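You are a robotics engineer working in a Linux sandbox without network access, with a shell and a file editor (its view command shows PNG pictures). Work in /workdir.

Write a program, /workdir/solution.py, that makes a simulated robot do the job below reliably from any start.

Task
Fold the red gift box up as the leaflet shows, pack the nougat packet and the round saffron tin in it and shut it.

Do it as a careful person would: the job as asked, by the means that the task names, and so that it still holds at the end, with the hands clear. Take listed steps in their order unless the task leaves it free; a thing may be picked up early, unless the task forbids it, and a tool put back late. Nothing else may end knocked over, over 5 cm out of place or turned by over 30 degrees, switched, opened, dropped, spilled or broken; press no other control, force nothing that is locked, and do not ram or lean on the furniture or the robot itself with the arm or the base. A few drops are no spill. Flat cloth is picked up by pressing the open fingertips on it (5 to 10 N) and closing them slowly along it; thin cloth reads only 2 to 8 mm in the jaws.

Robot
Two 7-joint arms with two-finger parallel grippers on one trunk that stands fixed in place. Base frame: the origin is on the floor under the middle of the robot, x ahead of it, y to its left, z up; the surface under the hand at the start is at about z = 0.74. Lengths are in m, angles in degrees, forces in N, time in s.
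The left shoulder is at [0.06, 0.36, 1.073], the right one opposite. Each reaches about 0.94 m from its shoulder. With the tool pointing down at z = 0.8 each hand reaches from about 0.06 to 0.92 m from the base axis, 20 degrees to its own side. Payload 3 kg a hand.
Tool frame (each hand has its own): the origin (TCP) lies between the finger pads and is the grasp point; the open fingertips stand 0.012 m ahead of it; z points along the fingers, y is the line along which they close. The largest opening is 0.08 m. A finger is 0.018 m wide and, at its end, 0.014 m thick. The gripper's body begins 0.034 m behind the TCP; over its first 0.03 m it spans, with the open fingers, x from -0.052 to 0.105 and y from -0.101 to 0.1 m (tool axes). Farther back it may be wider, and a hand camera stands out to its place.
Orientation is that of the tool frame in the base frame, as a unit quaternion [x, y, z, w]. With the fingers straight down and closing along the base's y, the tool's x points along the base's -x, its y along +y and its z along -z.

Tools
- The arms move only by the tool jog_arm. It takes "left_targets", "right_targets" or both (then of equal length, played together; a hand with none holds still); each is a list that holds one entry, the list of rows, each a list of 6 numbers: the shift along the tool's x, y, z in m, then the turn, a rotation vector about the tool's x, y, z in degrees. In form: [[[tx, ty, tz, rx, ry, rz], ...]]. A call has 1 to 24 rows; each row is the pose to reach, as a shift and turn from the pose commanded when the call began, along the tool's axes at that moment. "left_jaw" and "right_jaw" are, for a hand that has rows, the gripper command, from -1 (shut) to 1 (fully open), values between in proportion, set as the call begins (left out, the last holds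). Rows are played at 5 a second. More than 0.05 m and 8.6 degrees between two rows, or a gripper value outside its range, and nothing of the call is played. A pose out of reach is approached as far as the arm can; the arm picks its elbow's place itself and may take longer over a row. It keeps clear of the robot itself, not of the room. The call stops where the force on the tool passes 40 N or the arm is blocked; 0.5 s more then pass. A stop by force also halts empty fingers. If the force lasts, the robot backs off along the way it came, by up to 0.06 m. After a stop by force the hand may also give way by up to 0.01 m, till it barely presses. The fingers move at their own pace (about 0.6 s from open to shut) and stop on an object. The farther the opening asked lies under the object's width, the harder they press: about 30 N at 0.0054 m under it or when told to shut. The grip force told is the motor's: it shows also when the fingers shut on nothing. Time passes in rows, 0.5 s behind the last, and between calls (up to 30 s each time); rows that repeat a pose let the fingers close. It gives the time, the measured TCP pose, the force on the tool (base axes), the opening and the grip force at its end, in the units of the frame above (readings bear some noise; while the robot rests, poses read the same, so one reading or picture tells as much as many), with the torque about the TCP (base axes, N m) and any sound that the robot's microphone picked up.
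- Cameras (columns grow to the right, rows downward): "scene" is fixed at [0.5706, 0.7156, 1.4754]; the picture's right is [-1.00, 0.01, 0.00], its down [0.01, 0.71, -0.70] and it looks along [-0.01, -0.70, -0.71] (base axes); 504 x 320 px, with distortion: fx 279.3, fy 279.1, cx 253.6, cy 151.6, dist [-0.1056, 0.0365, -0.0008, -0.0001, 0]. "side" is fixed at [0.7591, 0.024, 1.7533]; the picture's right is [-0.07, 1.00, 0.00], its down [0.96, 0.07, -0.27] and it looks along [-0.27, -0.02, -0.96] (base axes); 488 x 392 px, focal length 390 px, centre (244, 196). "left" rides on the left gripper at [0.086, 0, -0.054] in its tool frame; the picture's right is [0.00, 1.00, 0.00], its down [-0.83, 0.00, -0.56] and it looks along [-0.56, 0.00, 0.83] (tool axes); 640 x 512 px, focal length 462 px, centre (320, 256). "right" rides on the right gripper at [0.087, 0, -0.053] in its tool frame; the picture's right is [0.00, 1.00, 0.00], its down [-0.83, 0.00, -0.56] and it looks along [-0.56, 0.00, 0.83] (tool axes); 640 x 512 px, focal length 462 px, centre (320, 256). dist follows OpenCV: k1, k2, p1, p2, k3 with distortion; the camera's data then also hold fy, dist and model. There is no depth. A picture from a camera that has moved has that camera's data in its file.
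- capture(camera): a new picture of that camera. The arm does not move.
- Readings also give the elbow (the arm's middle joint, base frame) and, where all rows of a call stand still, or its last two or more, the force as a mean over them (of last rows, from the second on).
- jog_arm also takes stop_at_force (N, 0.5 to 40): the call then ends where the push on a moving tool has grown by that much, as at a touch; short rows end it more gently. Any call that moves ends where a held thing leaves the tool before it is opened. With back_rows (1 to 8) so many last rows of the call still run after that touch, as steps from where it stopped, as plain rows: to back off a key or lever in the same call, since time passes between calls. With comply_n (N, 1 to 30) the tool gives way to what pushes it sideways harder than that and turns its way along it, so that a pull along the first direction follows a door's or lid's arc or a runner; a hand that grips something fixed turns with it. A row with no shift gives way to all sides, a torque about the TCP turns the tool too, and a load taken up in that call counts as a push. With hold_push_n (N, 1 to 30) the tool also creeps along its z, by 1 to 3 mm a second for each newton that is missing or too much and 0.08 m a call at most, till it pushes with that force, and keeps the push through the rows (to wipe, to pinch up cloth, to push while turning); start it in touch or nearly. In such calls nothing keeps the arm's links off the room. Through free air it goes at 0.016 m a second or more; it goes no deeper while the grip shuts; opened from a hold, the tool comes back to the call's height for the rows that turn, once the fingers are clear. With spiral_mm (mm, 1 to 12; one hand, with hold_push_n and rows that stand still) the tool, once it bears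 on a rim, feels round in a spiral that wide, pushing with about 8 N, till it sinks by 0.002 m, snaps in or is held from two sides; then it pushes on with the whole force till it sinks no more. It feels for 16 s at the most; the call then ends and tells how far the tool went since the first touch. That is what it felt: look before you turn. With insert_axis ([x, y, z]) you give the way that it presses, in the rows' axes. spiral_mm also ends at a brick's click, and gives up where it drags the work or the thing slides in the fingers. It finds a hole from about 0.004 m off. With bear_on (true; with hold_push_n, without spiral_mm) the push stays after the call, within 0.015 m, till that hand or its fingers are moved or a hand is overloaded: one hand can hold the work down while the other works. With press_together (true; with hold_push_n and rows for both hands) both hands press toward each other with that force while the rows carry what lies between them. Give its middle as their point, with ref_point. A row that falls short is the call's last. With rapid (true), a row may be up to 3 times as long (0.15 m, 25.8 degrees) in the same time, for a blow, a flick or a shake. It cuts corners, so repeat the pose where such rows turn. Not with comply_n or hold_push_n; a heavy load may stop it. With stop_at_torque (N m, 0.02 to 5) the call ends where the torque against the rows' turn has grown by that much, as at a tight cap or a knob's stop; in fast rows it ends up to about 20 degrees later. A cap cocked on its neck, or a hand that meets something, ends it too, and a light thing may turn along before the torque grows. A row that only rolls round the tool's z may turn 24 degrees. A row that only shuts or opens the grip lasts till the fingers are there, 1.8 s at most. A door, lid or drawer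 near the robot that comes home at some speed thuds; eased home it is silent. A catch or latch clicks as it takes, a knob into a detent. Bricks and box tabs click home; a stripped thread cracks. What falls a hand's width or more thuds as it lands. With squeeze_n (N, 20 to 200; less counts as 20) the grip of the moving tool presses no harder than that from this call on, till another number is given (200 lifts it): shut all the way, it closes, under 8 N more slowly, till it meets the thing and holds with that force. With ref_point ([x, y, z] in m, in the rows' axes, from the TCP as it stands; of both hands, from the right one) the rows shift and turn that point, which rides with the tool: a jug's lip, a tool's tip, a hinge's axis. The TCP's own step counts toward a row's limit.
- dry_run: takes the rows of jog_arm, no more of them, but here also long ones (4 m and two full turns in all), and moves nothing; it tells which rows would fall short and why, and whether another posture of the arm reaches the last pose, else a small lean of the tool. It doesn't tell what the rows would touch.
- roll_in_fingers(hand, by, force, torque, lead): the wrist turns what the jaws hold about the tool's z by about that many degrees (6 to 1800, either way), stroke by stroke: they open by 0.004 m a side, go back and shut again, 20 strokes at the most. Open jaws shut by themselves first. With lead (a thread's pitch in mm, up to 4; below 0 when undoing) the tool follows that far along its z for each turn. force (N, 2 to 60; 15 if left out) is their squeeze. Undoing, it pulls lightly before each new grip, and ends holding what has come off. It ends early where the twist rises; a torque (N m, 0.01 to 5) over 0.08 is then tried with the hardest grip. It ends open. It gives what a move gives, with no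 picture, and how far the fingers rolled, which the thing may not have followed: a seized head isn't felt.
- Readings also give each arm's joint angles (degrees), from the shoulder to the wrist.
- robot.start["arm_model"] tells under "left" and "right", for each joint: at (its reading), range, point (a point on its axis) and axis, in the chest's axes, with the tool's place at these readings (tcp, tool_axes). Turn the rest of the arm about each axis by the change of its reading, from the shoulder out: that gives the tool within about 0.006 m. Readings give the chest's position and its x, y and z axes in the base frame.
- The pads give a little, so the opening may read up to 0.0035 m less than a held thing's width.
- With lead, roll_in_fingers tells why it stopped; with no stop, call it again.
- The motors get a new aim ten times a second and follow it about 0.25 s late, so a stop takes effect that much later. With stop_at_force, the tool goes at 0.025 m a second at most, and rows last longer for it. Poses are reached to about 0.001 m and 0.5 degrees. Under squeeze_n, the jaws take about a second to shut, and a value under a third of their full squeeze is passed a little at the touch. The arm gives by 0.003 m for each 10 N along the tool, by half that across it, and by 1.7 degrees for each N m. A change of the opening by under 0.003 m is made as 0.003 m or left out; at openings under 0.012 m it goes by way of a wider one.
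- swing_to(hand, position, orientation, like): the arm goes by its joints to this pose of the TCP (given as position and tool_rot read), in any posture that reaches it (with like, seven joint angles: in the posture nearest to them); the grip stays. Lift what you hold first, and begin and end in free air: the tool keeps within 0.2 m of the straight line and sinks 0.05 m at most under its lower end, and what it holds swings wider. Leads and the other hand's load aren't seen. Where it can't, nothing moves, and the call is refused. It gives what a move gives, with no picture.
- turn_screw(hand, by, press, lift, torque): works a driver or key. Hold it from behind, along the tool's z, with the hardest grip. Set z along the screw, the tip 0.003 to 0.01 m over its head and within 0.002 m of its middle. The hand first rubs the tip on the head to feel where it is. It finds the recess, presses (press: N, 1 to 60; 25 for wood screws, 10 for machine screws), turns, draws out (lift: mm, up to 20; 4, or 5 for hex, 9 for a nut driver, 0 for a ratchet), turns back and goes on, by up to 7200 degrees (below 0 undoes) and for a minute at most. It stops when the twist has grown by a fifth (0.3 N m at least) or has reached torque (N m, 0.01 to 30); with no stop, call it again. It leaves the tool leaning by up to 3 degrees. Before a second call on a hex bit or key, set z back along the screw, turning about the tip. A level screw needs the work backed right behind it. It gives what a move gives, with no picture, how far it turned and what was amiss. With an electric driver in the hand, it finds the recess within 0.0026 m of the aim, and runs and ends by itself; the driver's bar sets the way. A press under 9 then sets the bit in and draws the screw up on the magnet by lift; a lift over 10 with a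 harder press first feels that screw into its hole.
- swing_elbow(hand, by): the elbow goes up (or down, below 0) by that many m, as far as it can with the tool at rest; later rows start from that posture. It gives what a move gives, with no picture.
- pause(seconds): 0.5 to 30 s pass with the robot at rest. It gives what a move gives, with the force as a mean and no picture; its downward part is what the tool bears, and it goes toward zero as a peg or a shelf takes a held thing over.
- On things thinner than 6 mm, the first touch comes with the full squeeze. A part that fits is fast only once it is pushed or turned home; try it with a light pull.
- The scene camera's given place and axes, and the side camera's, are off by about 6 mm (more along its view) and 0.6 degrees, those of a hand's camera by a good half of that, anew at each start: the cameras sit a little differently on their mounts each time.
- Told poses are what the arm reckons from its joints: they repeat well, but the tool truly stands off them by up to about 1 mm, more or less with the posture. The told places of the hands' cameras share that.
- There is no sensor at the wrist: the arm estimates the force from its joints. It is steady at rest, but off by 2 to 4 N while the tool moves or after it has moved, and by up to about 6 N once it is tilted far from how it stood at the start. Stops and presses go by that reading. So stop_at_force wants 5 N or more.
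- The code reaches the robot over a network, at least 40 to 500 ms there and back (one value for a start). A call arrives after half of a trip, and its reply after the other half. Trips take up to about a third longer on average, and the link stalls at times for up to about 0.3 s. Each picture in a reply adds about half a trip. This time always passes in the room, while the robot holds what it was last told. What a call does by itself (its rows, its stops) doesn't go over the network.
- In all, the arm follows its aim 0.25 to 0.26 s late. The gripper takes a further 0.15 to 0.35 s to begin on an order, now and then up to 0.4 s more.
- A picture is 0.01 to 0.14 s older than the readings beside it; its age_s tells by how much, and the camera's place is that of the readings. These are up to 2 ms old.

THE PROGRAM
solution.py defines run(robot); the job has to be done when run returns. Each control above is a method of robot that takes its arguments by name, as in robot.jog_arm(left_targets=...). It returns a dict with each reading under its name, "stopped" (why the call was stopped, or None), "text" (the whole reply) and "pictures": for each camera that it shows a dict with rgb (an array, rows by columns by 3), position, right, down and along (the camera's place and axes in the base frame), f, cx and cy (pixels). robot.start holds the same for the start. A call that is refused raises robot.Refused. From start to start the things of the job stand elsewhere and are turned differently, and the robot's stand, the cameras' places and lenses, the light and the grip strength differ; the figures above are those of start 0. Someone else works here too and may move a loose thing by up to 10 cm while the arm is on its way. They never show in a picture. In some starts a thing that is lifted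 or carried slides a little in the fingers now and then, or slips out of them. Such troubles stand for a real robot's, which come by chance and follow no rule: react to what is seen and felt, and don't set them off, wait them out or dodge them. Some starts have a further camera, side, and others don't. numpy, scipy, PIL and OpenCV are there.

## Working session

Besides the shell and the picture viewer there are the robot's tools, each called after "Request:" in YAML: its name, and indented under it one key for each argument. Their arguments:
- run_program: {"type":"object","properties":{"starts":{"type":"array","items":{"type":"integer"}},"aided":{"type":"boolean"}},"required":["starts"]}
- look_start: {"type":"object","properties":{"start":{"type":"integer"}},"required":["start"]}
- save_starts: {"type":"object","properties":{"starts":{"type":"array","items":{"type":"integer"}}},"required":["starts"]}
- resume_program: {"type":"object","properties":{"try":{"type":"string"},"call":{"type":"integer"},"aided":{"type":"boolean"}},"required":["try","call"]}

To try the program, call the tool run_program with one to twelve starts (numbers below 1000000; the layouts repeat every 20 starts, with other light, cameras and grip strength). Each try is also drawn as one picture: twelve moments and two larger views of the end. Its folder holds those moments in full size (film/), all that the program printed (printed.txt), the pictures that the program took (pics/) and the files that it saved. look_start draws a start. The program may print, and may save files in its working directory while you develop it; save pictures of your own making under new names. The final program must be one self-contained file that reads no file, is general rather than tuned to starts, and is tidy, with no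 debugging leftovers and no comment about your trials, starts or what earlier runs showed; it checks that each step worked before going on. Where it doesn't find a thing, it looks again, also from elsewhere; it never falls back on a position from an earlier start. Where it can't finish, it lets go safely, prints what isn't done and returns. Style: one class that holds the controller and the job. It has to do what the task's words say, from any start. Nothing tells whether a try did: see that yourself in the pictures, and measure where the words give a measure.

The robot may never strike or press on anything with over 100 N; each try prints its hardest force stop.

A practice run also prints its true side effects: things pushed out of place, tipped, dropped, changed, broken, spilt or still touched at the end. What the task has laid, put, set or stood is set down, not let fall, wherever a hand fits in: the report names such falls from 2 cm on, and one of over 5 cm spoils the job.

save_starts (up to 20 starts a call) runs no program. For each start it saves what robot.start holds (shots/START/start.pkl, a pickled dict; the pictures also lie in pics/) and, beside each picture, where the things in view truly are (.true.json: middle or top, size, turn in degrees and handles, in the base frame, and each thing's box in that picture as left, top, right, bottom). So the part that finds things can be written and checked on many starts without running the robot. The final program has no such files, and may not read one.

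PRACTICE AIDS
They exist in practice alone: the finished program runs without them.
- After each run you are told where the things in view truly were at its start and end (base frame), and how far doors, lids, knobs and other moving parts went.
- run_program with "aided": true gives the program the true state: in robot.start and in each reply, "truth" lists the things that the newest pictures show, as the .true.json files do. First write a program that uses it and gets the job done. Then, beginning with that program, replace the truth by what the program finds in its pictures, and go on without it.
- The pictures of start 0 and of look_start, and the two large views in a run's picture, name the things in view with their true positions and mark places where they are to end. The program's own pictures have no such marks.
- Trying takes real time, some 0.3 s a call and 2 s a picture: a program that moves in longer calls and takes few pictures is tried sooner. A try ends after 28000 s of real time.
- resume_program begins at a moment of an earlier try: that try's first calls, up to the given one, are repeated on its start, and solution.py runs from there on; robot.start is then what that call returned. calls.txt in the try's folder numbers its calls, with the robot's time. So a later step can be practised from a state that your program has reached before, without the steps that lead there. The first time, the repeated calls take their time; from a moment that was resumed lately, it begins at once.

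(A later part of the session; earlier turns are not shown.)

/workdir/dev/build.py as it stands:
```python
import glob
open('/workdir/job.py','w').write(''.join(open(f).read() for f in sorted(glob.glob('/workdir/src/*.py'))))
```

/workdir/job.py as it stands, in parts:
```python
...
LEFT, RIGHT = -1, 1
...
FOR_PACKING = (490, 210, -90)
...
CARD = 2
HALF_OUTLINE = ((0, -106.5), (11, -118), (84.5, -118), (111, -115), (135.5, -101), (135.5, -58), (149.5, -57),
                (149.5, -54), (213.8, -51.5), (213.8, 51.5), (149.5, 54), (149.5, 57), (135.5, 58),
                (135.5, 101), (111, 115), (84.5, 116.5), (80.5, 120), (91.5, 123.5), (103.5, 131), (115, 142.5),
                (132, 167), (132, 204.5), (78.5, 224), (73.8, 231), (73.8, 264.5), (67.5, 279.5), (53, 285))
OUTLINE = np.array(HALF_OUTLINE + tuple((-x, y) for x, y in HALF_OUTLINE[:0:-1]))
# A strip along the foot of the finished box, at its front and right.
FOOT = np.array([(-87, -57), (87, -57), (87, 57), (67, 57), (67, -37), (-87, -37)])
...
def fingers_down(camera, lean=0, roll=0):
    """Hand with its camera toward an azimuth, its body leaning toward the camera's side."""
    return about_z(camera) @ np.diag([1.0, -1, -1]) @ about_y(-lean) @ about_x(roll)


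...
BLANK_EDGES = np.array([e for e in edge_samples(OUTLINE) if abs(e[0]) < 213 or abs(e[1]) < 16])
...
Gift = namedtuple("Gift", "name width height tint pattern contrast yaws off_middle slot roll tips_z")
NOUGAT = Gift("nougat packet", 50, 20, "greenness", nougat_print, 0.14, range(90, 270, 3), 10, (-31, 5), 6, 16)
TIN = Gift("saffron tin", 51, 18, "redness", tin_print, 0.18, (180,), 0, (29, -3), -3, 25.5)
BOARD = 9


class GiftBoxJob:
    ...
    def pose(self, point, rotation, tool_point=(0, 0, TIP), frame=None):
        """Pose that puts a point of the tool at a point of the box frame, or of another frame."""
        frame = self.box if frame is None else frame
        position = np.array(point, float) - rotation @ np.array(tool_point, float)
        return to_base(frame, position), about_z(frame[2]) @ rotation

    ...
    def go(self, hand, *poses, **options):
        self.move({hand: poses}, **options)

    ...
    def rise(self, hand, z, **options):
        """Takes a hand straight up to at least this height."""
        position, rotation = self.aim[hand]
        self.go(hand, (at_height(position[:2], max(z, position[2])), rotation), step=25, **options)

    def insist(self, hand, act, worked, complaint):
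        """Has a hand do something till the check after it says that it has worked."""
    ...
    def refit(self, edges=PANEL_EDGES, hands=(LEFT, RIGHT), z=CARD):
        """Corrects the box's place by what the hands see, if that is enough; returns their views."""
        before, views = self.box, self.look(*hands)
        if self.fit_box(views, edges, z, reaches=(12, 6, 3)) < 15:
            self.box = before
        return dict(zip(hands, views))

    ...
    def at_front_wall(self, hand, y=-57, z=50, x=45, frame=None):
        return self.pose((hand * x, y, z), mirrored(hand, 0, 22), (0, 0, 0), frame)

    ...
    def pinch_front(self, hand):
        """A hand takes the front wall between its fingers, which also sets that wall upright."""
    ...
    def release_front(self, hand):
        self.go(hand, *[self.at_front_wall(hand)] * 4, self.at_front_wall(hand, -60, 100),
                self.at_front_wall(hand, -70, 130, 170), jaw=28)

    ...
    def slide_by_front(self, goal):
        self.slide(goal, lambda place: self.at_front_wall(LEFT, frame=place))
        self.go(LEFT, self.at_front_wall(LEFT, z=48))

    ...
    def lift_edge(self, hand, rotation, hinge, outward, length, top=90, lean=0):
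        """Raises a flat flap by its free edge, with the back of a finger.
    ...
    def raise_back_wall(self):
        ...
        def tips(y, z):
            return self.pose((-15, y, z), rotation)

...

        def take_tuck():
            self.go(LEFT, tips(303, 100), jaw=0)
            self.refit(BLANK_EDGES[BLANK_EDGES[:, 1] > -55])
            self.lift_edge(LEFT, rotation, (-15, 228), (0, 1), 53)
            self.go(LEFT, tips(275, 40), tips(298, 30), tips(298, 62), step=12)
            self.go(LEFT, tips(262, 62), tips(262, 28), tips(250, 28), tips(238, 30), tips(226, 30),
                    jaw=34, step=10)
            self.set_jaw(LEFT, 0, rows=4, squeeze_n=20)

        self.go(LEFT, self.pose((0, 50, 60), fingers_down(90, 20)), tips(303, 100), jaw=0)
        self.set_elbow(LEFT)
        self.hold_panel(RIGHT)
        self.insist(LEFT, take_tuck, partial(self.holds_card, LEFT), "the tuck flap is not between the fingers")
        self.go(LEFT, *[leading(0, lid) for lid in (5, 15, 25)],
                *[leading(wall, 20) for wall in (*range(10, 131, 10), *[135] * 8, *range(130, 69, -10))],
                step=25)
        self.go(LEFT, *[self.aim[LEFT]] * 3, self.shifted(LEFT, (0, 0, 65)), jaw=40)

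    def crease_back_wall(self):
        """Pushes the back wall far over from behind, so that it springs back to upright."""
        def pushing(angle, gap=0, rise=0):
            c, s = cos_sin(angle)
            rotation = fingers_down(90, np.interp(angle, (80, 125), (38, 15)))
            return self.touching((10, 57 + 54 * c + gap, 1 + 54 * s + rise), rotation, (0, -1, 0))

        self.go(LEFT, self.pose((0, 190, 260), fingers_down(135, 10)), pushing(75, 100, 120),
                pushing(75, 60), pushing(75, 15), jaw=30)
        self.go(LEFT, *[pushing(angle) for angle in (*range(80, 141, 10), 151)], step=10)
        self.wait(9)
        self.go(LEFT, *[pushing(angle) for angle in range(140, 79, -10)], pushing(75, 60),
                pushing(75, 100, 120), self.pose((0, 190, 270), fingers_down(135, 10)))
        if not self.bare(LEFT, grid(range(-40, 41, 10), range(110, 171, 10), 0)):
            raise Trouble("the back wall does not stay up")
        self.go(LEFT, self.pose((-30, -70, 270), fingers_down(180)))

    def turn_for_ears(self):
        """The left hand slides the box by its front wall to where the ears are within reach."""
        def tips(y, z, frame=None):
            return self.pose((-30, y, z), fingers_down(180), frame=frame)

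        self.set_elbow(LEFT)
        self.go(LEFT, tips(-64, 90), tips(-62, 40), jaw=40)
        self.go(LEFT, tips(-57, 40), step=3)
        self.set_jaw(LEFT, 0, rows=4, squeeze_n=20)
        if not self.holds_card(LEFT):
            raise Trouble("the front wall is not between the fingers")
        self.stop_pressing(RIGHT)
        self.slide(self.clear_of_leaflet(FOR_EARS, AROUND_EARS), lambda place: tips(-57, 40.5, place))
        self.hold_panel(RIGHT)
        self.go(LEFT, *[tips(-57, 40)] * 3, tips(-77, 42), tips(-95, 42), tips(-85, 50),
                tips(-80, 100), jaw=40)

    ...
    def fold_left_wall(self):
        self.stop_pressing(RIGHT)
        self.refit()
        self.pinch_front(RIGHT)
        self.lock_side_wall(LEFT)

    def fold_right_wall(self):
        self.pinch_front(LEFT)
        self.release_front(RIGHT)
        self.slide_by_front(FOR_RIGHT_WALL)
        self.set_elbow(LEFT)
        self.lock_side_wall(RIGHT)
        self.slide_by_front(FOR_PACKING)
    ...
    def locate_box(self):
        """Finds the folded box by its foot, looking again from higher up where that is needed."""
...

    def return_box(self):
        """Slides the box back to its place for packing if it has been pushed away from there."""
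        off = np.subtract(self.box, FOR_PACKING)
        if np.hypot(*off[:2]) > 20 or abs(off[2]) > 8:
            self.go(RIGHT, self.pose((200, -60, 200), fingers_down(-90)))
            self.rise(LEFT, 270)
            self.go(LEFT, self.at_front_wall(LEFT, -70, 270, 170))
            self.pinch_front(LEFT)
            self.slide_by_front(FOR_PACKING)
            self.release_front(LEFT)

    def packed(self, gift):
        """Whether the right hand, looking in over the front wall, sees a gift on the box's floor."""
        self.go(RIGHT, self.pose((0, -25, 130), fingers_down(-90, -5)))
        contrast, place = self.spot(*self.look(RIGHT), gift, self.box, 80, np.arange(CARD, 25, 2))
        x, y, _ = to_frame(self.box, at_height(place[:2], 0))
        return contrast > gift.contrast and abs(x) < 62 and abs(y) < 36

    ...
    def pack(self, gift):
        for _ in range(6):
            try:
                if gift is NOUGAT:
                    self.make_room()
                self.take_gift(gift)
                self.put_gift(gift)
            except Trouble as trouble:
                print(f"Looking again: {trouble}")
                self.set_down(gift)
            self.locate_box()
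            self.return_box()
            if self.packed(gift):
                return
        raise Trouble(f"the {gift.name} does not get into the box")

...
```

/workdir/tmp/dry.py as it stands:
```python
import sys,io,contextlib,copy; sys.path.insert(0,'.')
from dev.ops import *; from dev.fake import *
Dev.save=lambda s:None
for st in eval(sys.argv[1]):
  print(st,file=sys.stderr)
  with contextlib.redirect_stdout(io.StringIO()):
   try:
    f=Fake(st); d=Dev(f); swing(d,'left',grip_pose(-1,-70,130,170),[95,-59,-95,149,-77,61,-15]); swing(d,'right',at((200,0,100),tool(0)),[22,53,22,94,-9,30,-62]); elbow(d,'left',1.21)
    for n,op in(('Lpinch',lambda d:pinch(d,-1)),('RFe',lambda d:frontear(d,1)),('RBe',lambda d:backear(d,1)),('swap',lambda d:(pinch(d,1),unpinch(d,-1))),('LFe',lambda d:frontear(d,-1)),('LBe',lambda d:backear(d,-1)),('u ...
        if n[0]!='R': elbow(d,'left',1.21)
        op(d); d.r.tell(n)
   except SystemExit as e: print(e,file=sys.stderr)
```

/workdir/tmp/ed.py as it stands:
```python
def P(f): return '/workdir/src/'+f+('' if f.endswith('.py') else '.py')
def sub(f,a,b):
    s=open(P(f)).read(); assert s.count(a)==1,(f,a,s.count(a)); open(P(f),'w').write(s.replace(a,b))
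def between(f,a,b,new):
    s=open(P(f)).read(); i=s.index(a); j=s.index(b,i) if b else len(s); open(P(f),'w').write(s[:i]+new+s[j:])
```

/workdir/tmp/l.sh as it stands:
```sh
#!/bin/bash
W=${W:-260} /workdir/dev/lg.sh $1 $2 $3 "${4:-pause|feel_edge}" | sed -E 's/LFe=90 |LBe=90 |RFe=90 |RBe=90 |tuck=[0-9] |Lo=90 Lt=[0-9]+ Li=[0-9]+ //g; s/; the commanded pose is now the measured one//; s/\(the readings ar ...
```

```bash
cd /workdir/tmp; cat > e1.py <<'E'
from ed import *
sub('f_walls','''        def take_tuck():
            self.go(LEFT, tips(303, 100), jaw=0)
            self.refit(BLANK_EDGES[BLANK_EDGES[:, 1] > -55])
            self.lift_edge(LEFT, rotation, (-15, 228), (0, 1), 53)
            self.go(LEFT, tips(275, 40), tips(298, 30), tips(298, 62), step=12)
''','''        def sight(limit):
            self.go(LEFT, tips(303, 100), jaw=0)
            self.refit(BLANK_EDGES[(BLANK_EDGES[:, 1] > -55) & (BLANK_EDGES[:, 1] < limit)])

        def take_tuck():
            sight(290)
            self.lift_edge(LEFT, rotation, (-15, 228), (0, 1), 53)
            self.go(LEFT, tips(275, 40), tips(298, 30), tips(298, 62), step=12)
            sight(224)
''')
sub('f_walls','''        self.insist(LEFT, take_tuck, partial(self.holds_card, LEFT), "the tuck flap is not between the fingers")
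''','''        self.insist(LEFT, take_tuck, partial(self.holds_card, LEFT),
                    "the tuck flap is not between the fingers")
''')
sub('f_walls',"self.go(LEFT, self.pose((-30, -70, 270), fingers_down(180)))","self.go(LEFT, self.pose((-30, -100, 270), fingers_down(180)))")
sub('f_walls',"self.go(LEFT, tips(-64, 90), tips(-62, 40), jaw=40)","self.go(LEFT, tips(-100, 90), tips(-64, 90), tips(-62, 40), jaw=40)")
between('h_pack','    def return_box(self):','    def packed(','''    def check_box(self):
        """Finds the box and slides it back to its place for packing if it has been pushed away."""
        self.locate_box()
        off = np.subtract(self.box, FOR_PACKING)
        if np.hypot(*off[:2]) > 20 or abs(off[2]) > 8:
            self.go(RIGHT, self.pose((200, -60, 200), fingers_down(-90)))
            self.rise(LEFT, 270)
            self.go(LEFT, self.at_front_wall(LEFT, -70, 270, 170))
            self.pinch_front(LEFT)
            self.slide_by_front(FOR_PACKING)
            self.release_front(LEFT)
            self.locate_box()

''')
sub('h_pack','''        for _ in range(6):
            try:
''','''        for _ in range(6):
            self.check_box()
            try:
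''')
sub('h_pack','''            self.locate_box()
            self.return_box()
            if self.packed''','''            self.check_box()
            if self.packed''')
sub('i_lid','''        try:
            self.pinch_front(RIGHT)
        except Trouble as trouble:
            print(f"Looking again: {trouble}")
            self.rise(RIGHT, 190)
            self.locate_box()
            self.return_box()
            self.pinch_front(RIGHT)
''','''        self.check_box()
        try:
            self.pinch_front(RIGHT)
        except Trouble as trouble:
            print(f"Looking again: {trouble}")
            self.rise(RIGHT, 190)
            self.check_box()
            self.pinch_front(RIGHT)
''')
E
python e1.py; cd ..; python dev/build.py; grep -n "return_box" job.py; awk 'length>110{print FILENAME": "FNR": "length}' job.py; python dev/dry.py 2>&1 | tail -5; W=170 tmp/l.sh 107_208 335 400 "pause|feel_edge|click|fold_side" | head -60
```

```text
job.py: 48: 112
job.py: 154: 111
fold_right_wall   sig 0.072 mrg  17 gap -10 low 153 q6  32 q4  65..157 14:113 9:134 13:143 11:175 3:175
locate_box        sig 0.117 mrg  51 gap 173 low 263 q6  44 q4 118..123 14:288 3:353 8:368 13:385 5:399
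packedGi          sig 0.094 mrg  47 gap  48 low 263 q6  51 q4  85..114 14:302 9:314 13:318 11:343 8:351
fold_wings        sig 0.060 mrg  15 gap  65 low 137 q6   1 q4  92..153 9:42 14:61 13:68 15:99 3:107
shut_box          sig 0.037 mrg  23 gap  87 low 148 q6  27 q4  48..151 13:168 14:169 9:175 11:193 8:195
#338 swing swing:282 r p[170 -40 152] F[-2 0 -2] w24 [+0 +1 -0] Ro=90 Rt=89 Ri=90
#339 slide:688 l p[43 -76 50] F[-3 1 4] w2 r p[257 -106 151] F[0 2 -1] w24 [+100 -31 -12] Ro=90 Rt=89 Ri=90
#340 slide_by_front:695 l p[-46 -57 50] F[-3 1 10] w2 [-0 -1 +0] Ro=90 Rt=89 Ri=90
#341 release_front:680 l p[-170 -70 130] F[-2 0 -1] w28
#342 find_gift:976 r p[400 -19 330] F[-2 0 -3] w68 [-0 -1 +0] Ro=90 Rt=89 Ri=90 nou[295 -26 19] rou[335 62 18]
#344 find_gift:977 right spot 0.21 [464.3 -84.7 243. ] [-0.3 -0.3]
#345 find_gift:976 r p[400 -19 330] F[-1 0 -3] w68
#347 find_gift:977 right spot 0.10 [554.6 -123.9 180. ] [-2.6 -1.1]
#348 find_gift:976 r p[380 110 329] F[-1 1 -3] w68
#350 find_gift:977 right spot 0.05 [553. -124.2 180. ] [-1. -0.8]
#351 find_gift:976 r p[570 30 330] F[-1 1 -2] w68
#353 find_gift:977 right spot 0.17 [552.8 -122.4 180. ] [-0.8 -2.6]
#354 find_gift:976 r p[400 -20 329] F[-2 0 -3] w68
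#356 find_gift:977 right spot 0.21 [465. -83.3 243. ] [-1. -1.7]
#357 take_gift:999 r p[303 -30 120] F[-1 1 -1] w68
#359 sight_gift:988 right spot 0.29 [463.9 -83.7 243. ] [0.1 -1.3]
#360 take_gift:1003 r p[304 -31 62] F[-1 0 -3] w68 [-0 -1 +0] Ro=90 Rt=89 Ri=90 nou[306 8 19] rou[335 62 18]
#362 sight_gift:988 right spot 0.28 [499.2 -96. 246. ] [-1.2 0. ]
#363 take_gift:1005 r p[316 5 59] F[-1 0 -1] w68
#364 take_gift:1006 r p[316 5 40] F[0 0 0] w68 >> stopped in row 1 (right hand): the force on the tool changed by as much as was asked; the commanded pose now lies on the
#365 rise:317 r p[317 5 190] F[-3 2 -2] w68
#366 locate_box:1032 r p[105 -86 148] F[-1 0 -2] w68
#368 locate_box:1033 right match 0.76 fit 67 [489.2 210.8 -89.8] [+1 -0 -0] F=9
#369 packed:1052 r p[0 -25 144] F[-1 0 -1] w68 [+1 -0 -0] Ro=90 Rt=89 Ri=90 nou[307 8 19] rou[336 61 18]
#371 packed:1053 right spot 0.08 [440.4 234.8 90. ] [57.6 -330.8]
#372 find_gift:976 r p[402 -21 329] F[-2 1 -2] w68
#374 find_gift:977 right spot 0.20 [498.6 -95.9 246. ] [-0.6 -0.1]
#375 find_gift:976 r p[402 -20 330] F[-2 -1 -2] w68
#377 find_gift:977 right spot 0.10 [553.9 -123.9 180. ] [-1.9 -1.1]
#378 find_gift:976 r p[402 -20 330] F[-2 -1 -2] w68
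#380 find_gift:977 right spot 0.10 [553.9 -123.9 156. ] [-1.9 -1.1]
#381 take_gift:999 r p[334 62 120] F[-2 -2 -1] w68
#383 sight_gift:988 right spot 0.51 [552.8 -124.3 156. ] [-0.8 -0.7]
#384 take_gift:1003 r p[335 61 62] F[-1 0 -2] w68
#386 sight_gift:988 right spot 0.50 [552.4 -125.4 156. ] [-0.4 0.4]
#387 take_gift:1005 r p[336 61 57] F[0 2 -2] w68
#388 take_gift:1006 r p[336 60 30] F[0 0 0] w68
#389 take_gift:1007 r p[335 60 30] F[0 0 -1] w50
#390 take_gift:1008 r p[336 60 65] F[-1 0 -4] w50 [+1 -0 -0] Ro=90 Rt=89 Ri=90 nou[307 8 19] rou[336 61 53]
#391 make_room:1073 r p[347 91 64] F[-1 -1 -3] w50 [+1 -0 -0] Ro=90 Rt=89 Ri=90 nou[307 8 19] rou[347 91 52]
#392 set_down:1061 r p[347 91 30] F[-2 0 -1] w50 >> stopped in row 2 (right hand): the force on the tool changed by as much as was asked; the commanded pose now lies on t
#393 set_down:1062 r p[347 91 30] F[-2 0 -1] w56
#394 rise:317 r p[347 90 190] F[-1 -1 -1] w56
#395 find_gift:976 r p[401 -22 329] F[-2 0 0] w68
#397 find_gift:977 right spot 0.20 [498.6 -95.2 246. ] [-0.6 -0.8]
#398 take_gift:999 r p[316 3 120] F[1 -1 0] w68
#400 sight_gift:988 right spot 0.29 [497.5 -96.3 246. ] [0.5 0.3]
```

```bash
cd /workdir/tmp; cat > e1.py <<'E'
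from ed import *
between('a_head','HALF_OUTLINE = (','OUTLINE = np.array','''HALF_OUTLINE = ((0, -106.5), (11, -118), (84.5, -118), (111, -115), (135.5, -101), (135.5, -58),
                (149.5, -57), (149.5, -54), (213.8, -51.5), (213.8, 51.5), (149.5, 54), (149.5, 57),
                (135.5, 58), (135.5, 101), (111, 115), (84.5, 116.5), (80.5, 120), (91.5, 123.5),
                (103.5, 131), (115, 142.5), (132, 167), (132, 204.5), (78.5, 224), (73.8, 231),
                (73.8, 264.5), (67.5, 279.5), (53, 285))
''')
sub('a_head','''NOUGAT = Gift("nougat packet", 50, 20, "greenness", nougat_print, 0.14, range(90, 270, 3), 10, (-31, 5), 6, 16)
''','''NOUGAT = Gift("nougat packet", 50, 20, "greenness", nougat_print, 0.14, range(90, 270, 3),
              10, (-31, 5), 6, 16)
''')
sub('a_head','''TIN = Gift("saffron tin", 51, 18, "redness", tin_print, 0.18, (180,), 0, (29, -3), -3, 25.5)
''','''TIN = Gift("saffron tin", 51, 18, "redness", tin_print, 0.18, (180,),
           0, (29, -3), -3, 25.5)
''')
E
python e1.py; cd ..; python dev/build.py; awk 'length>110{print FILENAME": "FNR": "length}' job.py; python - <<'E'
import importlib.util,numpy as np
def load(p):
    s=importlib.util.spec_from_file_location('m',p); m=importlib.util.module_from_spec(s); s.loader.exec_module(m); return m
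a,b=load('job.py'),load('runs/105_start202/solution.py')
print(np.array_equal(a.OUTLINE,b.OUTLINE),a.NOUGAT[5:]==b.NOUGAT[5:],a.TIN[5:]==b.TIN[5:])
E
cat solution.py
```

```text
True True True
import sys; sys.path.insert(0,"/workdir")
from dev.h import *
def run(robot): Dev(robot).whole()
```

Request:
run_program:
  starts: [209,229,220,221,223,224,225,226,227,228,230,231]
  aided: true

```text
start 209: the program ran to its end; ended at 861 s after 513 calls; force stops 2, the hardest at 40 N; side effects: none; picture: runs/108_start209/film.png
truly, at the start (base frame, m): red gift box middle [0.414, 0.266, 0.741], turned -109.0 degrees; nougat packet middle [0.478, -0.16, 0.759], turned -114.0 degrees; red gift box inside top [0.418, 0.265, 0.742], turned -109.0 degrees; round saffron tin middle [0.386, -0.127, 0.758], turned -102.0 degrees; gift board middle [0.435, -0.145, 0.744], turned -110.0 degrees; red gift box back wall middle [0.497, 0.237, 0.741], turned to -0.0 degrees (shut 90.0, open 0.0); red gift box left back ear middle [0.531, 0.34, 0.741], turned to 0.0 degrees (shut 90.0, open 0.0); red gift box left outer wall middle [0.453, 0.377, 0.741], turned to -0.0 degrees (shut 90.0, open 0.0); red gift box left wall top middle [0.464, 0.408, 0.741], turned to 0.0 degrees (shut 90.0, open 0.0); red gift box front wall middle [0.333, 0.294, 0.741], turned to 0.0 degrees (shut 90.0, open 0.0); red gift box lid middle [0.578, 0.209, 0.741], turned to -0.0 degrees (shut 90.0, open 0.0); red gift box right back ear middle [0.46, 0.136, 0.741], turned to 0.0 degrees (shut 90.0, open 0.0); red gift box right lid wing middle [0.546, 0.114, 0.741], turned to 0.0 degrees (shut 90.0, open 0.0); red gift box left lid wing middle [0.612, 0.304, 0.741],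 turned to 0.0 degrees (shut 90.0, open 0.0); red gift box left front ear middle [0.369, 0.396, 0.741], turned to -0.0 degrees (shut 90.0, open 0.0); red gift box right outer wall middle [0.376, 0.155, 0.741], turned to -0.0 degrees (shut 90.0, open 0.0)
truly, at the end (base frame, m): red gift box middle [0.479, 0.214, 0.741], turned -91.0 degrees; nougat packet middle [0.49, 0.247, 0.752], turned 177.0 degrees; red gift box inside top [0.483, 0.214, 0.742], turned -91.0 degrees; round saffron tin middle [0.479, 0.184, 0.751], turned -101.0 degrees; red gift box left wall top middle [0.48, 0.298, 0.803], turned to 92.8 degrees (shut 90.0, open 0.0); red gift box right wall top middle [0.478, 0.13, 0.803], turned to 94.2 degrees (shut 90.0, open 0.0); red gift box left lid wing middle [0.48, 0.29, 0.778], turned to 93.6 degrees (shut 90.0, open 0.0); red gift box left outer wall middle [0.48, 0.3, 0.772], turned to 89.6 degrees (shut 90.0, open 0.0); red gift box left inner wall middle [0.48, 0.295, 0.772], turned to 86.5 degrees (shut 90.0, open 0.0); red gift box left front ear middle [0.449, 0.298, 0.771], turned to 89.5 degrees (shut 90.0, open 0.0); red gift box lid middle [0.48, 0.214, 0.801], turned to 91.3 degrees (shut 90.0, open 0.0); red gift box right front ear middle [0.447, 0.13, 0.771], turned to 89.5 degrees (shut 90.0, open 0.0); red gift box left back ear middle [0.511, 0.297, 0.77], turned to 89.5 degrees (shut 90.0, open 0.0); red gift box right lid wing middle [0.478, 0.138, 0.778], turned to 93.8 degrees (shut 90.0, open 0.0); red gift box right outer wall middle [0.478, 0.128, 0.772], turned to 89.6 degrees (shut 90.0, open 0.0); red gift box right inner wall middle [0.479, 0.133, 0.772], turned to 85.2 degrees (shut 90.0, open 0.0)
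truly, parts that move: red gift box back wall turns from 90 (shut) to 0 (open) degrees: -0 at the start, -0 to 150.8 on the way, 90.9 at the end; red gift box left back ear turns from 90 (shut) to 0 (open) degrees: 0 at the start, -24.9 to 155.7 on the way, 89.5 at the end; red gift box left outer wall turns from 90 (shut) to 0 (open) degrees: -0 at the start, -0.7 to 90.4 on the way, 89.6 at the end; red gift box left wall top turns from 90 (shut) to 0 (open) degrees: 0 at the start, -0.4 to 93.5 on the way, 92.8 at the end; red gift box front wall turns from 90 (shut) to 0 (open) degrees: 0 at the start, 0 to 142.7 on the way, 89.4 at the end; red gift box lid turns from 90 (shut) to 0 (open) degrees: -0 at the start, -22.1 to 91.5 on the way, 91.3 at the end; red gift box right back ear turns from 90 (shut) to 0 (open) degrees: 0 at the start, -24.9 to 155.3 on the way, 89.5 at the end; red gift box right lid wing turns from 90 (shut) to 0 (open) degrees: 0 at the start, 0 to 160.7 on the way, 93.8 at the end
STOP 119 ['lift_edge:739', 'fold_front_wall:760', 'begin_box:1245'] stopped in row 8 (left hand): the force on the tool passed its limit at 40 N (the readings
STOP 138 ['lift_edge:739', 'fold_front_wall:760', 'begin_box:1245'] stopped in row 3 (left hand): the force on the tool passed its limit at 40 N (the readings
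== 513 t861 end [+1 -1 -0] F=89 B=91 lid=91 tuck=88 LFe=90 RFe=90 LBe=90 RBe=90 Lo=90 Lt=93 Li=86 Ro=90 Rt=94 Ri=85 Lw=94 Rw=94 nou[-32  10  12] rou[31  0 11]

start 229: the program ran to its end; ended at 880 s after 478 calls; force stops 0; side effects: none; picture: runs/108_start229/film.png
truly, at the start (base frame, m): red gift box middle [0.414, 0.266, 0.741], turned -109.0 degrees; nougat packet middle [0.478, -0.16, 0.759], turned -114.0 degrees; red gift box inside top [0.418, 0.265, 0.742], turned -109.0 degrees; round saffron tin middle [0.386, -0.127, 0.758], turned -102.0 degrees; gift board middle [0.435, -0.145, 0.744], turned -110.0 degrees; red gift box left back ear middle [0.531, 0.34, 0.741], turned to 0.0 degrees (shut 90.0, open 0.0); red gift box left outer wall middle [0.453, 0.377, 0.741], turned to -0.0 degrees (shut 90.0, open 0.0); red gift box back wall middle [0.497, 0.237, 0.741], turned to -0.0 degrees (shut 90.0, open 0.0); red gift box left wall top middle [0.464, 0.408, 0.741], turned to 0.0 degrees (shut 90.0, open 0.0); red gift box left inner wall middle [0.474, 0.439, 0.741], turned to 0.0 degrees (shut 90.0, open 0.0); red gift box left lid wing middle [0.612, 0.304, 0.741], turned to 0.0 degrees (shut 90.0, open 0.0); red gift box left front ear middle [0.369, 0.396, 0.741], turned to -0.0 degrees (shut 90.0, open 0.0); red gift box lid middle [0.578, 0.209, 0.741], turned to -0.0 degrees (shut 90.0, open 0.0); red gift box front wall middle [0.333, 0.294, 0.741], turned to 0.0 degrees (shut 90.0, open 0.0); red gift box right back ear middle [0.46, 0.136, 0.741], turned to 0.0 degrees (shut 90.0, open 0.0); red gift box right outer wall middle [0.376, 0.155, 0.741], turned to -0.0 degrees (shut 90.0, open 0.0)
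truly, at the end (base frame, m): red gift box middle [0.486, 0.213, 0.741], turned -92.0 degrees; nougat packet middle [0.49, 0.241, 0.752], turned -179.0 degrees; red gift box inside top [0.49, 0.213, 0.742], turned -92.0 degrees; round saffron tin middle [0.481, 0.185, 0.751], turned -103.0 degrees; red gift box left wall top middle [0.489, 0.297, 0.803], turned to 89.2 degrees (shut 90.0, open 0.0); red gift box right wall top middle [0.482, 0.13, 0.803], turned to 90.4 degrees (shut 90.0, open 0.0); red gift box left lid wing middle [0.489, 0.289, 0.778], turned to 93.5 degrees (shut 90.0, open 0.0); red gift box left front ear middle [0.457, 0.298, 0.771], turned to 89.6 degrees (shut 90.0, open 0.0); red gift box left outer wall middle [0.489, 0.299, 0.772], turned to 89.6 degrees (shut 90.0, open 0.0); red gift box left inner wall middle [0.489, 0.294, 0.773], turned to 90.2 degrees (shut 90.0, open 0.0); red gift box lid middle [0.486, 0.213, 0.801], turned to 91.5 degrees (shut 90.0, open 0.0); red gift box right front ear middle [0.451, 0.131, 0.771], turned to 89.5 degrees (shut 90.0, open 0.0); red gift box right lid wing middle [0.483, 0.138, 0.778], turned to 95.4 degrees (shut 90.0, open 0.0); red gift box left back ear middle [0.52, 0.296, 0.77], turned to 89.5 degrees (shut 90.0, open 0.0); red gift box right outer wall middle [0.482, 0.127, 0.772], turned to 89.6 degrees (shut 90.0, open 0.0); red gift box right inner wall middle [0.482, 0.132, 0.773], turned to 89.0 degrees (shut 90.0, open 0.0)
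truly, parts that move: red gift box left back ear turns from 90 (shut) to 0 (open) degrees: 0 at the start, -23.5 to 155.7 on the way, 89.5 at the end; red gift box left outer wall turns from 90 (shut) to 0 (open) degrees: -0 at the start, -0.6 to 90.5 on the way, 89.6 at the end; red gift box back wall turns from 90 (shut) to 0 (open) degrees: -0 at the start, -0 to 150.3 on the way, 90.7 at the end; red gift box left wall top turns from 90 (shut) to 0 (open) degrees: 0 at the start, -0.4 to 89.8 on the way, 89.2 at the end; red gift box left inner wall turns from 90 (shut) to 0 (open) degrees: 0 at the start, 0 to 140.9 on the way, 90.2 at the end; red gift box left lid wing turns from 90 (shut) to 0 (open) degrees: 0 at the start, 0 to 159.2 on the way, 93.5 at the end; red gift box left front ear turns from 90 (shut) to 0 (open) degrees: -0 at the start, -21.2 to 163.1 on the way, 89.6 at the end; red gift box lid turns from 90 (shut) to 0 (open) degrees: -0 at the start, -22 to 91.5 on the way, 91.5 at the end
== 478 t880 end [+1 +0 +0] F=89 B=91 lid=92 tuck=88 LFe=90 RFe=90 LBe=90 RBe=90 Lo=90 Lt=89 Li=90 Ro=90 Rt=90 Ri=89 Lw=94 Rw=95 nou[-27   3  12] rou[29 -4 11]

start 220: the program ran to its end; ended at 767 s after 450 calls; force stops 0; side effects: none; picture: runs/108_start220/film.png
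truly, at the start (base frame, m): red gift box middle [0.552, 0.146, 0.741], turned -9.0 degrees; nougat packet middle [0.446, -0.228, 0.759], turned 36.0 degrees; red gift box inside top [0.552, 0.15, 0.742], turned -9.0 degrees; round saffron tin middle [0.508, -0.302, 0.758], turned 48.0 degrees; gift board middle [0.475, -0.262, 0.744], turned 40.0 degrees; red gift box lid middle [0.578, 0.317, 0.741], turned to 0.0 degrees (shut 90.0, open 0.0); red gift box back wall middle [0.565, 0.232, 0.741], turned to -0.0 degrees (shut 90.0, open 0.0); red gift box right lid wing middle [0.678, 0.303, 0.741], turned to 0.0 degrees (shut 90.0, open 0.0); red gift box right back ear middle [0.672, 0.214, 0.741], turned to 0.0 degrees (shut 90.0, open 0.0); red gift box tuck flap middle [0.591, 0.399, 0.741], turned to -0.0 degrees (shut 90.0, open 0.0); red gift box left lid wing middle [0.479, 0.334, 0.741], turned to 0.0 degrees (shut 90.0, open 0.0); red gift box left back ear middle [0.458, 0.247, 0.741], turned to 0.0 degrees (shut 90.0, open 0.0); red gift box right outer wall middle [0.667, 0.128, 0.741], turned to -0.0 degrees (shut 90.0, open 0.0); red gift box right wall top middle [0.7, 0.123, 0.741], turned to 0.0 degrees (shut 90.0, open 0.0); red gift box left outer wall middle [0.436, 0.164, 0.741], turned to -0.0 degrees (shut 90.0, open 0.0); red gift box right inner wall middle [0.733, 0.118, 0.741], turned to 0.0 degrees (shut 90.0, open 0.0)
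truly, at the end (base frame, m): red gift box middle [0.481, 0.219, 0.741], turned -92.0 degrees; nougat packet middle [0.488, 0.247, 0.752], turned -1.0 degrees; red gift box inside top [0.485, 0.219, 0.742], turned -92.0 degrees; round saffron tin middle [0.477, 0.19, 0.751], turned 45.0 degrees; red gift box left wall top middle [0.485, 0.303, 0.803], turned to 96.3 degrees (shut 90.0, open 0.0); red gift box right wall top middle [0.478, 0.135, 0.803], turned to 91.4 degrees (shut 90.0, open 0.0); red gift box left lid wing middle [0.484, 0.294, 0.778], turned to 95.0 degrees (shut 90.0, open 0.0); red gift box left outer wall middle [0.485, 0.305, 0.772], turned to 89.6 degrees (shut 90.0, open 0.0); red gift box left front ear middle [0.453, 0.304, 0.771], turned to 89.5 degrees (shut 90.0, open 0.0); red gift box lid middle [0.481, 0.219, 0.801], turned to 91.2 degrees (shut 90.0, open 0.0); red gift box left inner wall middle [0.484, 0.3, 0.772], turned to 83.0 degrees (shut 90.0, open 0.0); red gift box right front ear middle [0.446, 0.137, 0.771], turned to 89.5 degrees (shut 90.0, open 0.0); red gift box left back ear middle [0.515, 0.301, 0.77], turned to 89.5 degrees (shut 90.0, open 0.0); red gift box right lid wing middle [0.478, 0.143, 0.778], turned to 94.6 degrees (shut 90.0, open 0.0); red gift box right outer wall middle [0.478, 0.133, 0.772], turned to 89.6 degrees (shut 90.0, open 0.0); red gift box right inner wall middle [0.478, 0.138, 0.772], turned to 88.0 degrees (shut 90.0, open 0.0)
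truly, parts that move: red gift box lid turns from 90 (shut) to 0 (open) degrees: 0 at the start, -25 to 91.5 on the way, 91.2 at the end; red gift box back wall turns from 90 (shut) to 0 (open) degrees: -0 at the start, -0 to 150.2 on the way, 91 at the end; red gift box right lid wing turns from 90 (shut) to 0 (open) degrees: 0 at the start, 0 to 161.9 on the way, 94.6 at the end; red gift box right back ear turns from 90 (shut) to 0 (open) degrees: 0 at the start, -23.1 to 155.3 on the way, 89.5 at the end; red gift box tuck flap turns from 90 (shut) to 0 (open) degrees: -0 at the start, -34.5 to 130 on the way, 88.4 at the end; red gift box left lid wing turns from 90 (shut) to 0 (open) degrees: 0 at the start, 0 to 161.8 on the way, 95 at the end; red gift box left back ear turns from 90 (shut) to 0 (open) degrees: 0 at the start, -23.1 to 156.4 on the way, 89.5 at the end; red gift box right outer wall turns from 90 (shut) to 0 (open) degrees: -0 at the start, -1.2 to 90.5 on the way, 89.6 at the end
== 450 t767 end [+1 -1 +0] F=89 B=91 lid=91 tuck=88 LFe=90 RFe=90 LBe=90 RBe=90 Lo=90 Lt=96 Li=83 Ro=90 Rt=91 Ri=88 Lw=95 Rw=95 nou[-27   5  12] rou[30 -4 11]

start 221: the program ran to its end; ended at 811 s after 480 calls; force stops 1, the hardest at 40 N; side effects: none; picture: runs/108_start221/film.png
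truly, at the start (base frame, m): red gift box middle [0.554, 0.267, 0.741], turned -104.0 degrees; nougat packet middle [0.62, -0.028, 0.759], turned 31.0 degrees; red gift box inside top [0.558, 0.266, 0.742], turned -104.0 degrees; round saffron tin middle [0.676, -0.108, 0.758], turned 43.0 degrees; red gift box front wall middle [0.47, 0.289, 0.741], turned to 0.0 degrees (shut 90.0, open 0.0); red gift box right front ear middle [0.444, 0.184, 0.741], turned to -0.0 degrees (shut 90.0, open 0.0); red gift box left front ear middle [0.498, 0.393, 0.741], turned to -0.0 degrees (shut 90.0, open 0.0); red gift box right outer wall middle [0.525, 0.154, 0.741], turned to -0.0 degrees (shut 90.0, open 0.0); red gift box left outer wall middle [0.583, 0.38, 0.741], turned to -0.0 degrees (shut 90.0, open 0.0); red gift box right wall top middle [0.516, 0.122, 0.741], turned to 0.0 degrees (shut 90.0, open 0.0); red gift box back wall middle [0.638, 0.245, 0.741], turned to -0.0 degrees (shut 90.0, open 0.0); red gift box left wall top middle [0.591, 0.413, 0.741], turned to 0.0 degrees (shut 90.0, open 0.0); red gift box right inner wall middle [0.508, 0.09, 0.741], turned to 0.0 degrees (shut 90.0, open 0.0); red gift box right back ear middle [0.61, 0.141, 0.741], turned to 0.0 degrees (shut 90.0, open 0.0); red gift box left back ear middle [0.663, 0.351, 0.741], turned to 0.0 degrees (shut 90.0, open 0.0); red gift box left inner wall middle [0.599, 0.445, 0.741], turned to 0.0 degrees (shut 90.0, open 0.0)
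truly, at the end (base frame, m): red gift box middle [0.567, 0.219, 0.741], turned -89.0 degrees; nougat packet middle [0.565, 0.248, 0.752], turned -1.0 degrees; red gift box inside top [0.571, 0.219, 0.742], turned -89.0 degrees; round saffron tin middle [0.593, 0.194, 0.751], turned 43.0 degrees; red gift box tuck flap middle [0.515, 0.218, 0.864], turned to 66.9 degrees (shut 90.0, open 0.0); red gift box lid middle [0.581, 0.219, 0.839], turned to 47.5 degrees (shut 90.0, open 0.0); red gift box left lid wing middle [0.563, 0.295, 0.823], turned to 93.7 degrees (shut 90.0, open 0.0); red gift box right lid wing middle [0.566, 0.144, 0.823], turned to 95.8 degrees (shut 90.0, open 0.0); red gift box left wall top middle [0.566, 0.303, 0.803], turned to 96.2 degrees (shut 90.0, open 0.0); red gift box front wall middle [0.511, 0.218, 0.772], turned to 90.0 degrees (shut 90.0, open 0.0); red gift box right wall top middle [0.568, 0.135, 0.803], turned to 91.0 degrees (shut 90.0, open 0.0); red gift box left front ear middle [0.534, 0.302, 0.77], turned to 89.5 degrees (shut 90.0, open 0.0); red gift box left outer wall middle [0.566, 0.305, 0.772], turned to 89.6 degrees (shut 90.0, open 0.0); red gift box right front ear middle [0.537, 0.135, 0.77], turned to 89.5 degrees (shut 90.0, open 0.0); red gift box left inner wall middle [0.566, 0.3, 0.772], turned to 83.1 degrees (shut 90.0, open 0.0); red gift box right inner wall middle [0.568, 0.138, 0.772], turned to 88.4 degrees (shut 90.0, open 0.0)
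truly, parts that move: red gift box front wall turns from 90 (shut) to 0 (open) degrees: 0 at the start, 0 to 146.4 on the way, 90 at the end; red gift box right front ear turns from 90 (shut) to 0 (open) degrees: -0 at the start, -19.9 to 162.2 on the way, 89.5 at the end; red gift box left front ear turns from 90 (shut) to 0 (open) degrees: -0 at the start, -19.9 to 170.8 on the way, 89.5 at the end; red gift box right outer wall turns from 90 (shut) to 0 (open) degrees: -0 at the start, -2 to 90.4 on the way, 89.6 at the end; red gift box left outer wall turns from 90 (shut) to 0 (open) degrees: -0 at the start, -0.8 to 90.4 on the way, 89.6 at the end; red gift box right wall top turns from 90 (shut) to 0 (open) degrees: 0 at the start, -0.4 to 92.1 on the way, 91 at the end; red gift box back wall turns from 90 (shut) to 0 (open) degrees: -0 at the start, -0 to 150.1 on the way, 91.2 at the end; red gift box left wall top turns from 90 (shut) to 0 (open) degrees: 0 at the start, -0.4 to 96.8 on the way, 96.2 at the end
STOP 298 ['click_tabs:922', 'fold_side_wall:954', 'insist:326'] stopped in row 3 (left hand): the force on the tool passed its limit at 40 N (the readings
TROUBLE shut_box nothing to press on
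== 480 t811 end [-3 +78 +1] F=90 B=91 lid=48 tuck=67 LFe=90 RFe=90 LBe=90 RBe=90 Lo=90 Lt=96 Li=83 Ro=90 Rt=91 Ri=88 Lw=94 Rw=96 nou[-32  76  12] rou[ 22 104  11]

start 223: the program ran to its end; ended at 789 s after 445 calls; force stops 0; side effects: none; picture: runs/108_start223/film.png
truly, at the start (base frame, m): red gift box middle [0.462, 0.219, 0.741], turned -78.0 degrees; nougat packet middle [0.469, -0.075, 0.76], turned -51.0 degrees; red gift box inside top [0.466, 0.22, 0.742], turned -78.0 degrees; round saffron tin middle [0.398, -0.141, 0.759], turned -39.0 degrees; gift board middle [0.436, -0.106, 0.746], turned -47.0 degrees; red gift box right inner wall middle [0.5, 0.04, 0.741], turned to -0.1 degrees (shut 90.0, open 0.0); red gift box left back ear middle [0.523, 0.342, 0.741], turned to -0.0 degrees (shut 90.0, open 0.0); red gift box left outer wall middle [0.438, 0.333, 0.741], turned to 0.0 degrees (shut 90.0, open 0.0); red gift box right wall top middle [0.494, 0.072, 0.741], turned to -0.2 degrees (shut 90.0, open 0.0); red gift box left wall top middle [0.431, 0.366, 0.741], turned to -0.0 degrees (shut 90.0, open 0.0); red gift box back wall middle [0.547, 0.237, 0.741], turned to -0.1 degrees (shut 90.0, open 0.0); red gift box left inner wall middle [0.424, 0.398, 0.741], turned to -0.0 degrees (shut 90.0, open 0.0); red gift box left lid wing middle [0.611, 0.354, 0.741], turned to -0.0 degrees (shut 90.0, open 0.0); red gift box right outer wall middle [0.487, 0.104, 0.741], turned to 0.1 degrees (shut 90.0, open 0.0); red gift box left front ear middle [0.356, 0.307, 0.741], turned to 0.0 degrees (shut 90.0, open 0.0); red gift box lid middle [0.631, 0.255, 0.741], turned to 0.1 degrees (shut 90.0, open 0.0)
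truly, at the end (base frame, m): red gift box middle [0.489, 0.217, 0.741], turned -90.0 degrees; nougat packet middle [0.492, 0.247, 0.752], turned 1.0 degrees; red gift box inside top [0.493, 0.217, 0.742], turned -90.0 degrees; round saffron tin middle [0.489, 0.188, 0.751], turned -46.0 degrees; red gift box left wall top middle [0.489, 0.301, 0.803], turned to 92.4 degrees (shut 90.0, open 0.0); red gift box right wall top middle [0.49, 0.133, 0.803], turned to 93.1 degrees (shut 90.0, open 0.0); red gift box left lid wing middle [0.489, 0.293, 0.778], turned to 94.5 degrees (shut 90.0, open 0.0); red gift box left front ear middle [0.457, 0.3, 0.771], turned to 89.5 degrees (shut 90.0, open 0.0); red gift box left outer wall middle [0.489, 0.303, 0.772], turned to 89.6 degrees (shut 90.0, open 0.0); red gift box left inner wall middle [0.489, 0.298, 0.772], turned to 86.9 degrees (shut 90.0, open 0.0); red gift box lid middle [0.489, 0.217, 0.801], turned to 91.3 degrees (shut 90.0, open 0.0); red gift box right front ear middle [0.458, 0.133, 0.771], turned to 89.5 degrees (shut 90.0, open 0.0); red gift box right lid wing middle [0.49, 0.14, 0.778], turned to 91.5 degrees (shut 90.0, open 0.0); red gift box left back ear middle [0.52, 0.301, 0.77], turned to 89.5 degrees (shut 90.0, open 0.0); red gift box right outer wall middle [0.49, 0.131, 0.772], turned to 89.6 degrees (shut 90.0, open 0.0); red gift box right inner wall middle [0.49, 0.136, 0.772], turned to 86.2 degrees (shut 90.0, open 0.0)
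truly, parts that move: red gift box right inner wall turns from 90 (shut) to 0 (open) degrees: -0.1 at the start, -0.1 to 141.2 on the way, 86.2 at the end; red gift box left back ear turns from 90 (shut) to 0 (open) degrees: -0 at the start, -22.1 to 155.4 on the way, 89.5 at the end; red gift box left outer wall turns from 90 (shut) to 0 (open) degrees: 0 at the start, -0.6 to 90.5 on the way, 89.6 at the end; red gift box right wall top turns from 90 (shut) to 0 (open) degrees: -0.2 at the start, -0.4 to 93.3 on the way, 93.1 at the end; red gift box left wall top turns from 90 (shut) to 0 (open) degrees: -0 at the start, -0.3 to 93.1 on the way, 92.4 at the end; red gift box back wall turns from 90 (shut) to 0 (open) degrees: -0.1 at the start, -0.2 to 149.8 on the way, 90.8 at the end; red gift box left inner wall turns from 90 (shut) to 0 (open) degrees: -0 at the start, -0 to 141.2 on the way, 86.9 at the end; red gift box left lid wing turns from 90 (shut) to 0 (open) degrees: -0 at the start, -0 to 164.3 on the way, 94.5 at the end
== 445 t789 end [+2 -1 -1] F=89 B=91 lid=91 tuck=88 LFe=90 RFe=90 LBe=90 RBe=90 Lo=90 Lt=92 Li=87 Ro=90 Rt=93 Ri=86 Lw=94 Rw=92 nou[-28   2  12] rou[31 -1 11]

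start 224: the program ran to its end; ended at 824 s after 461 calls; force stops 0; side effects: none; picture: runs/108_start224/film.png
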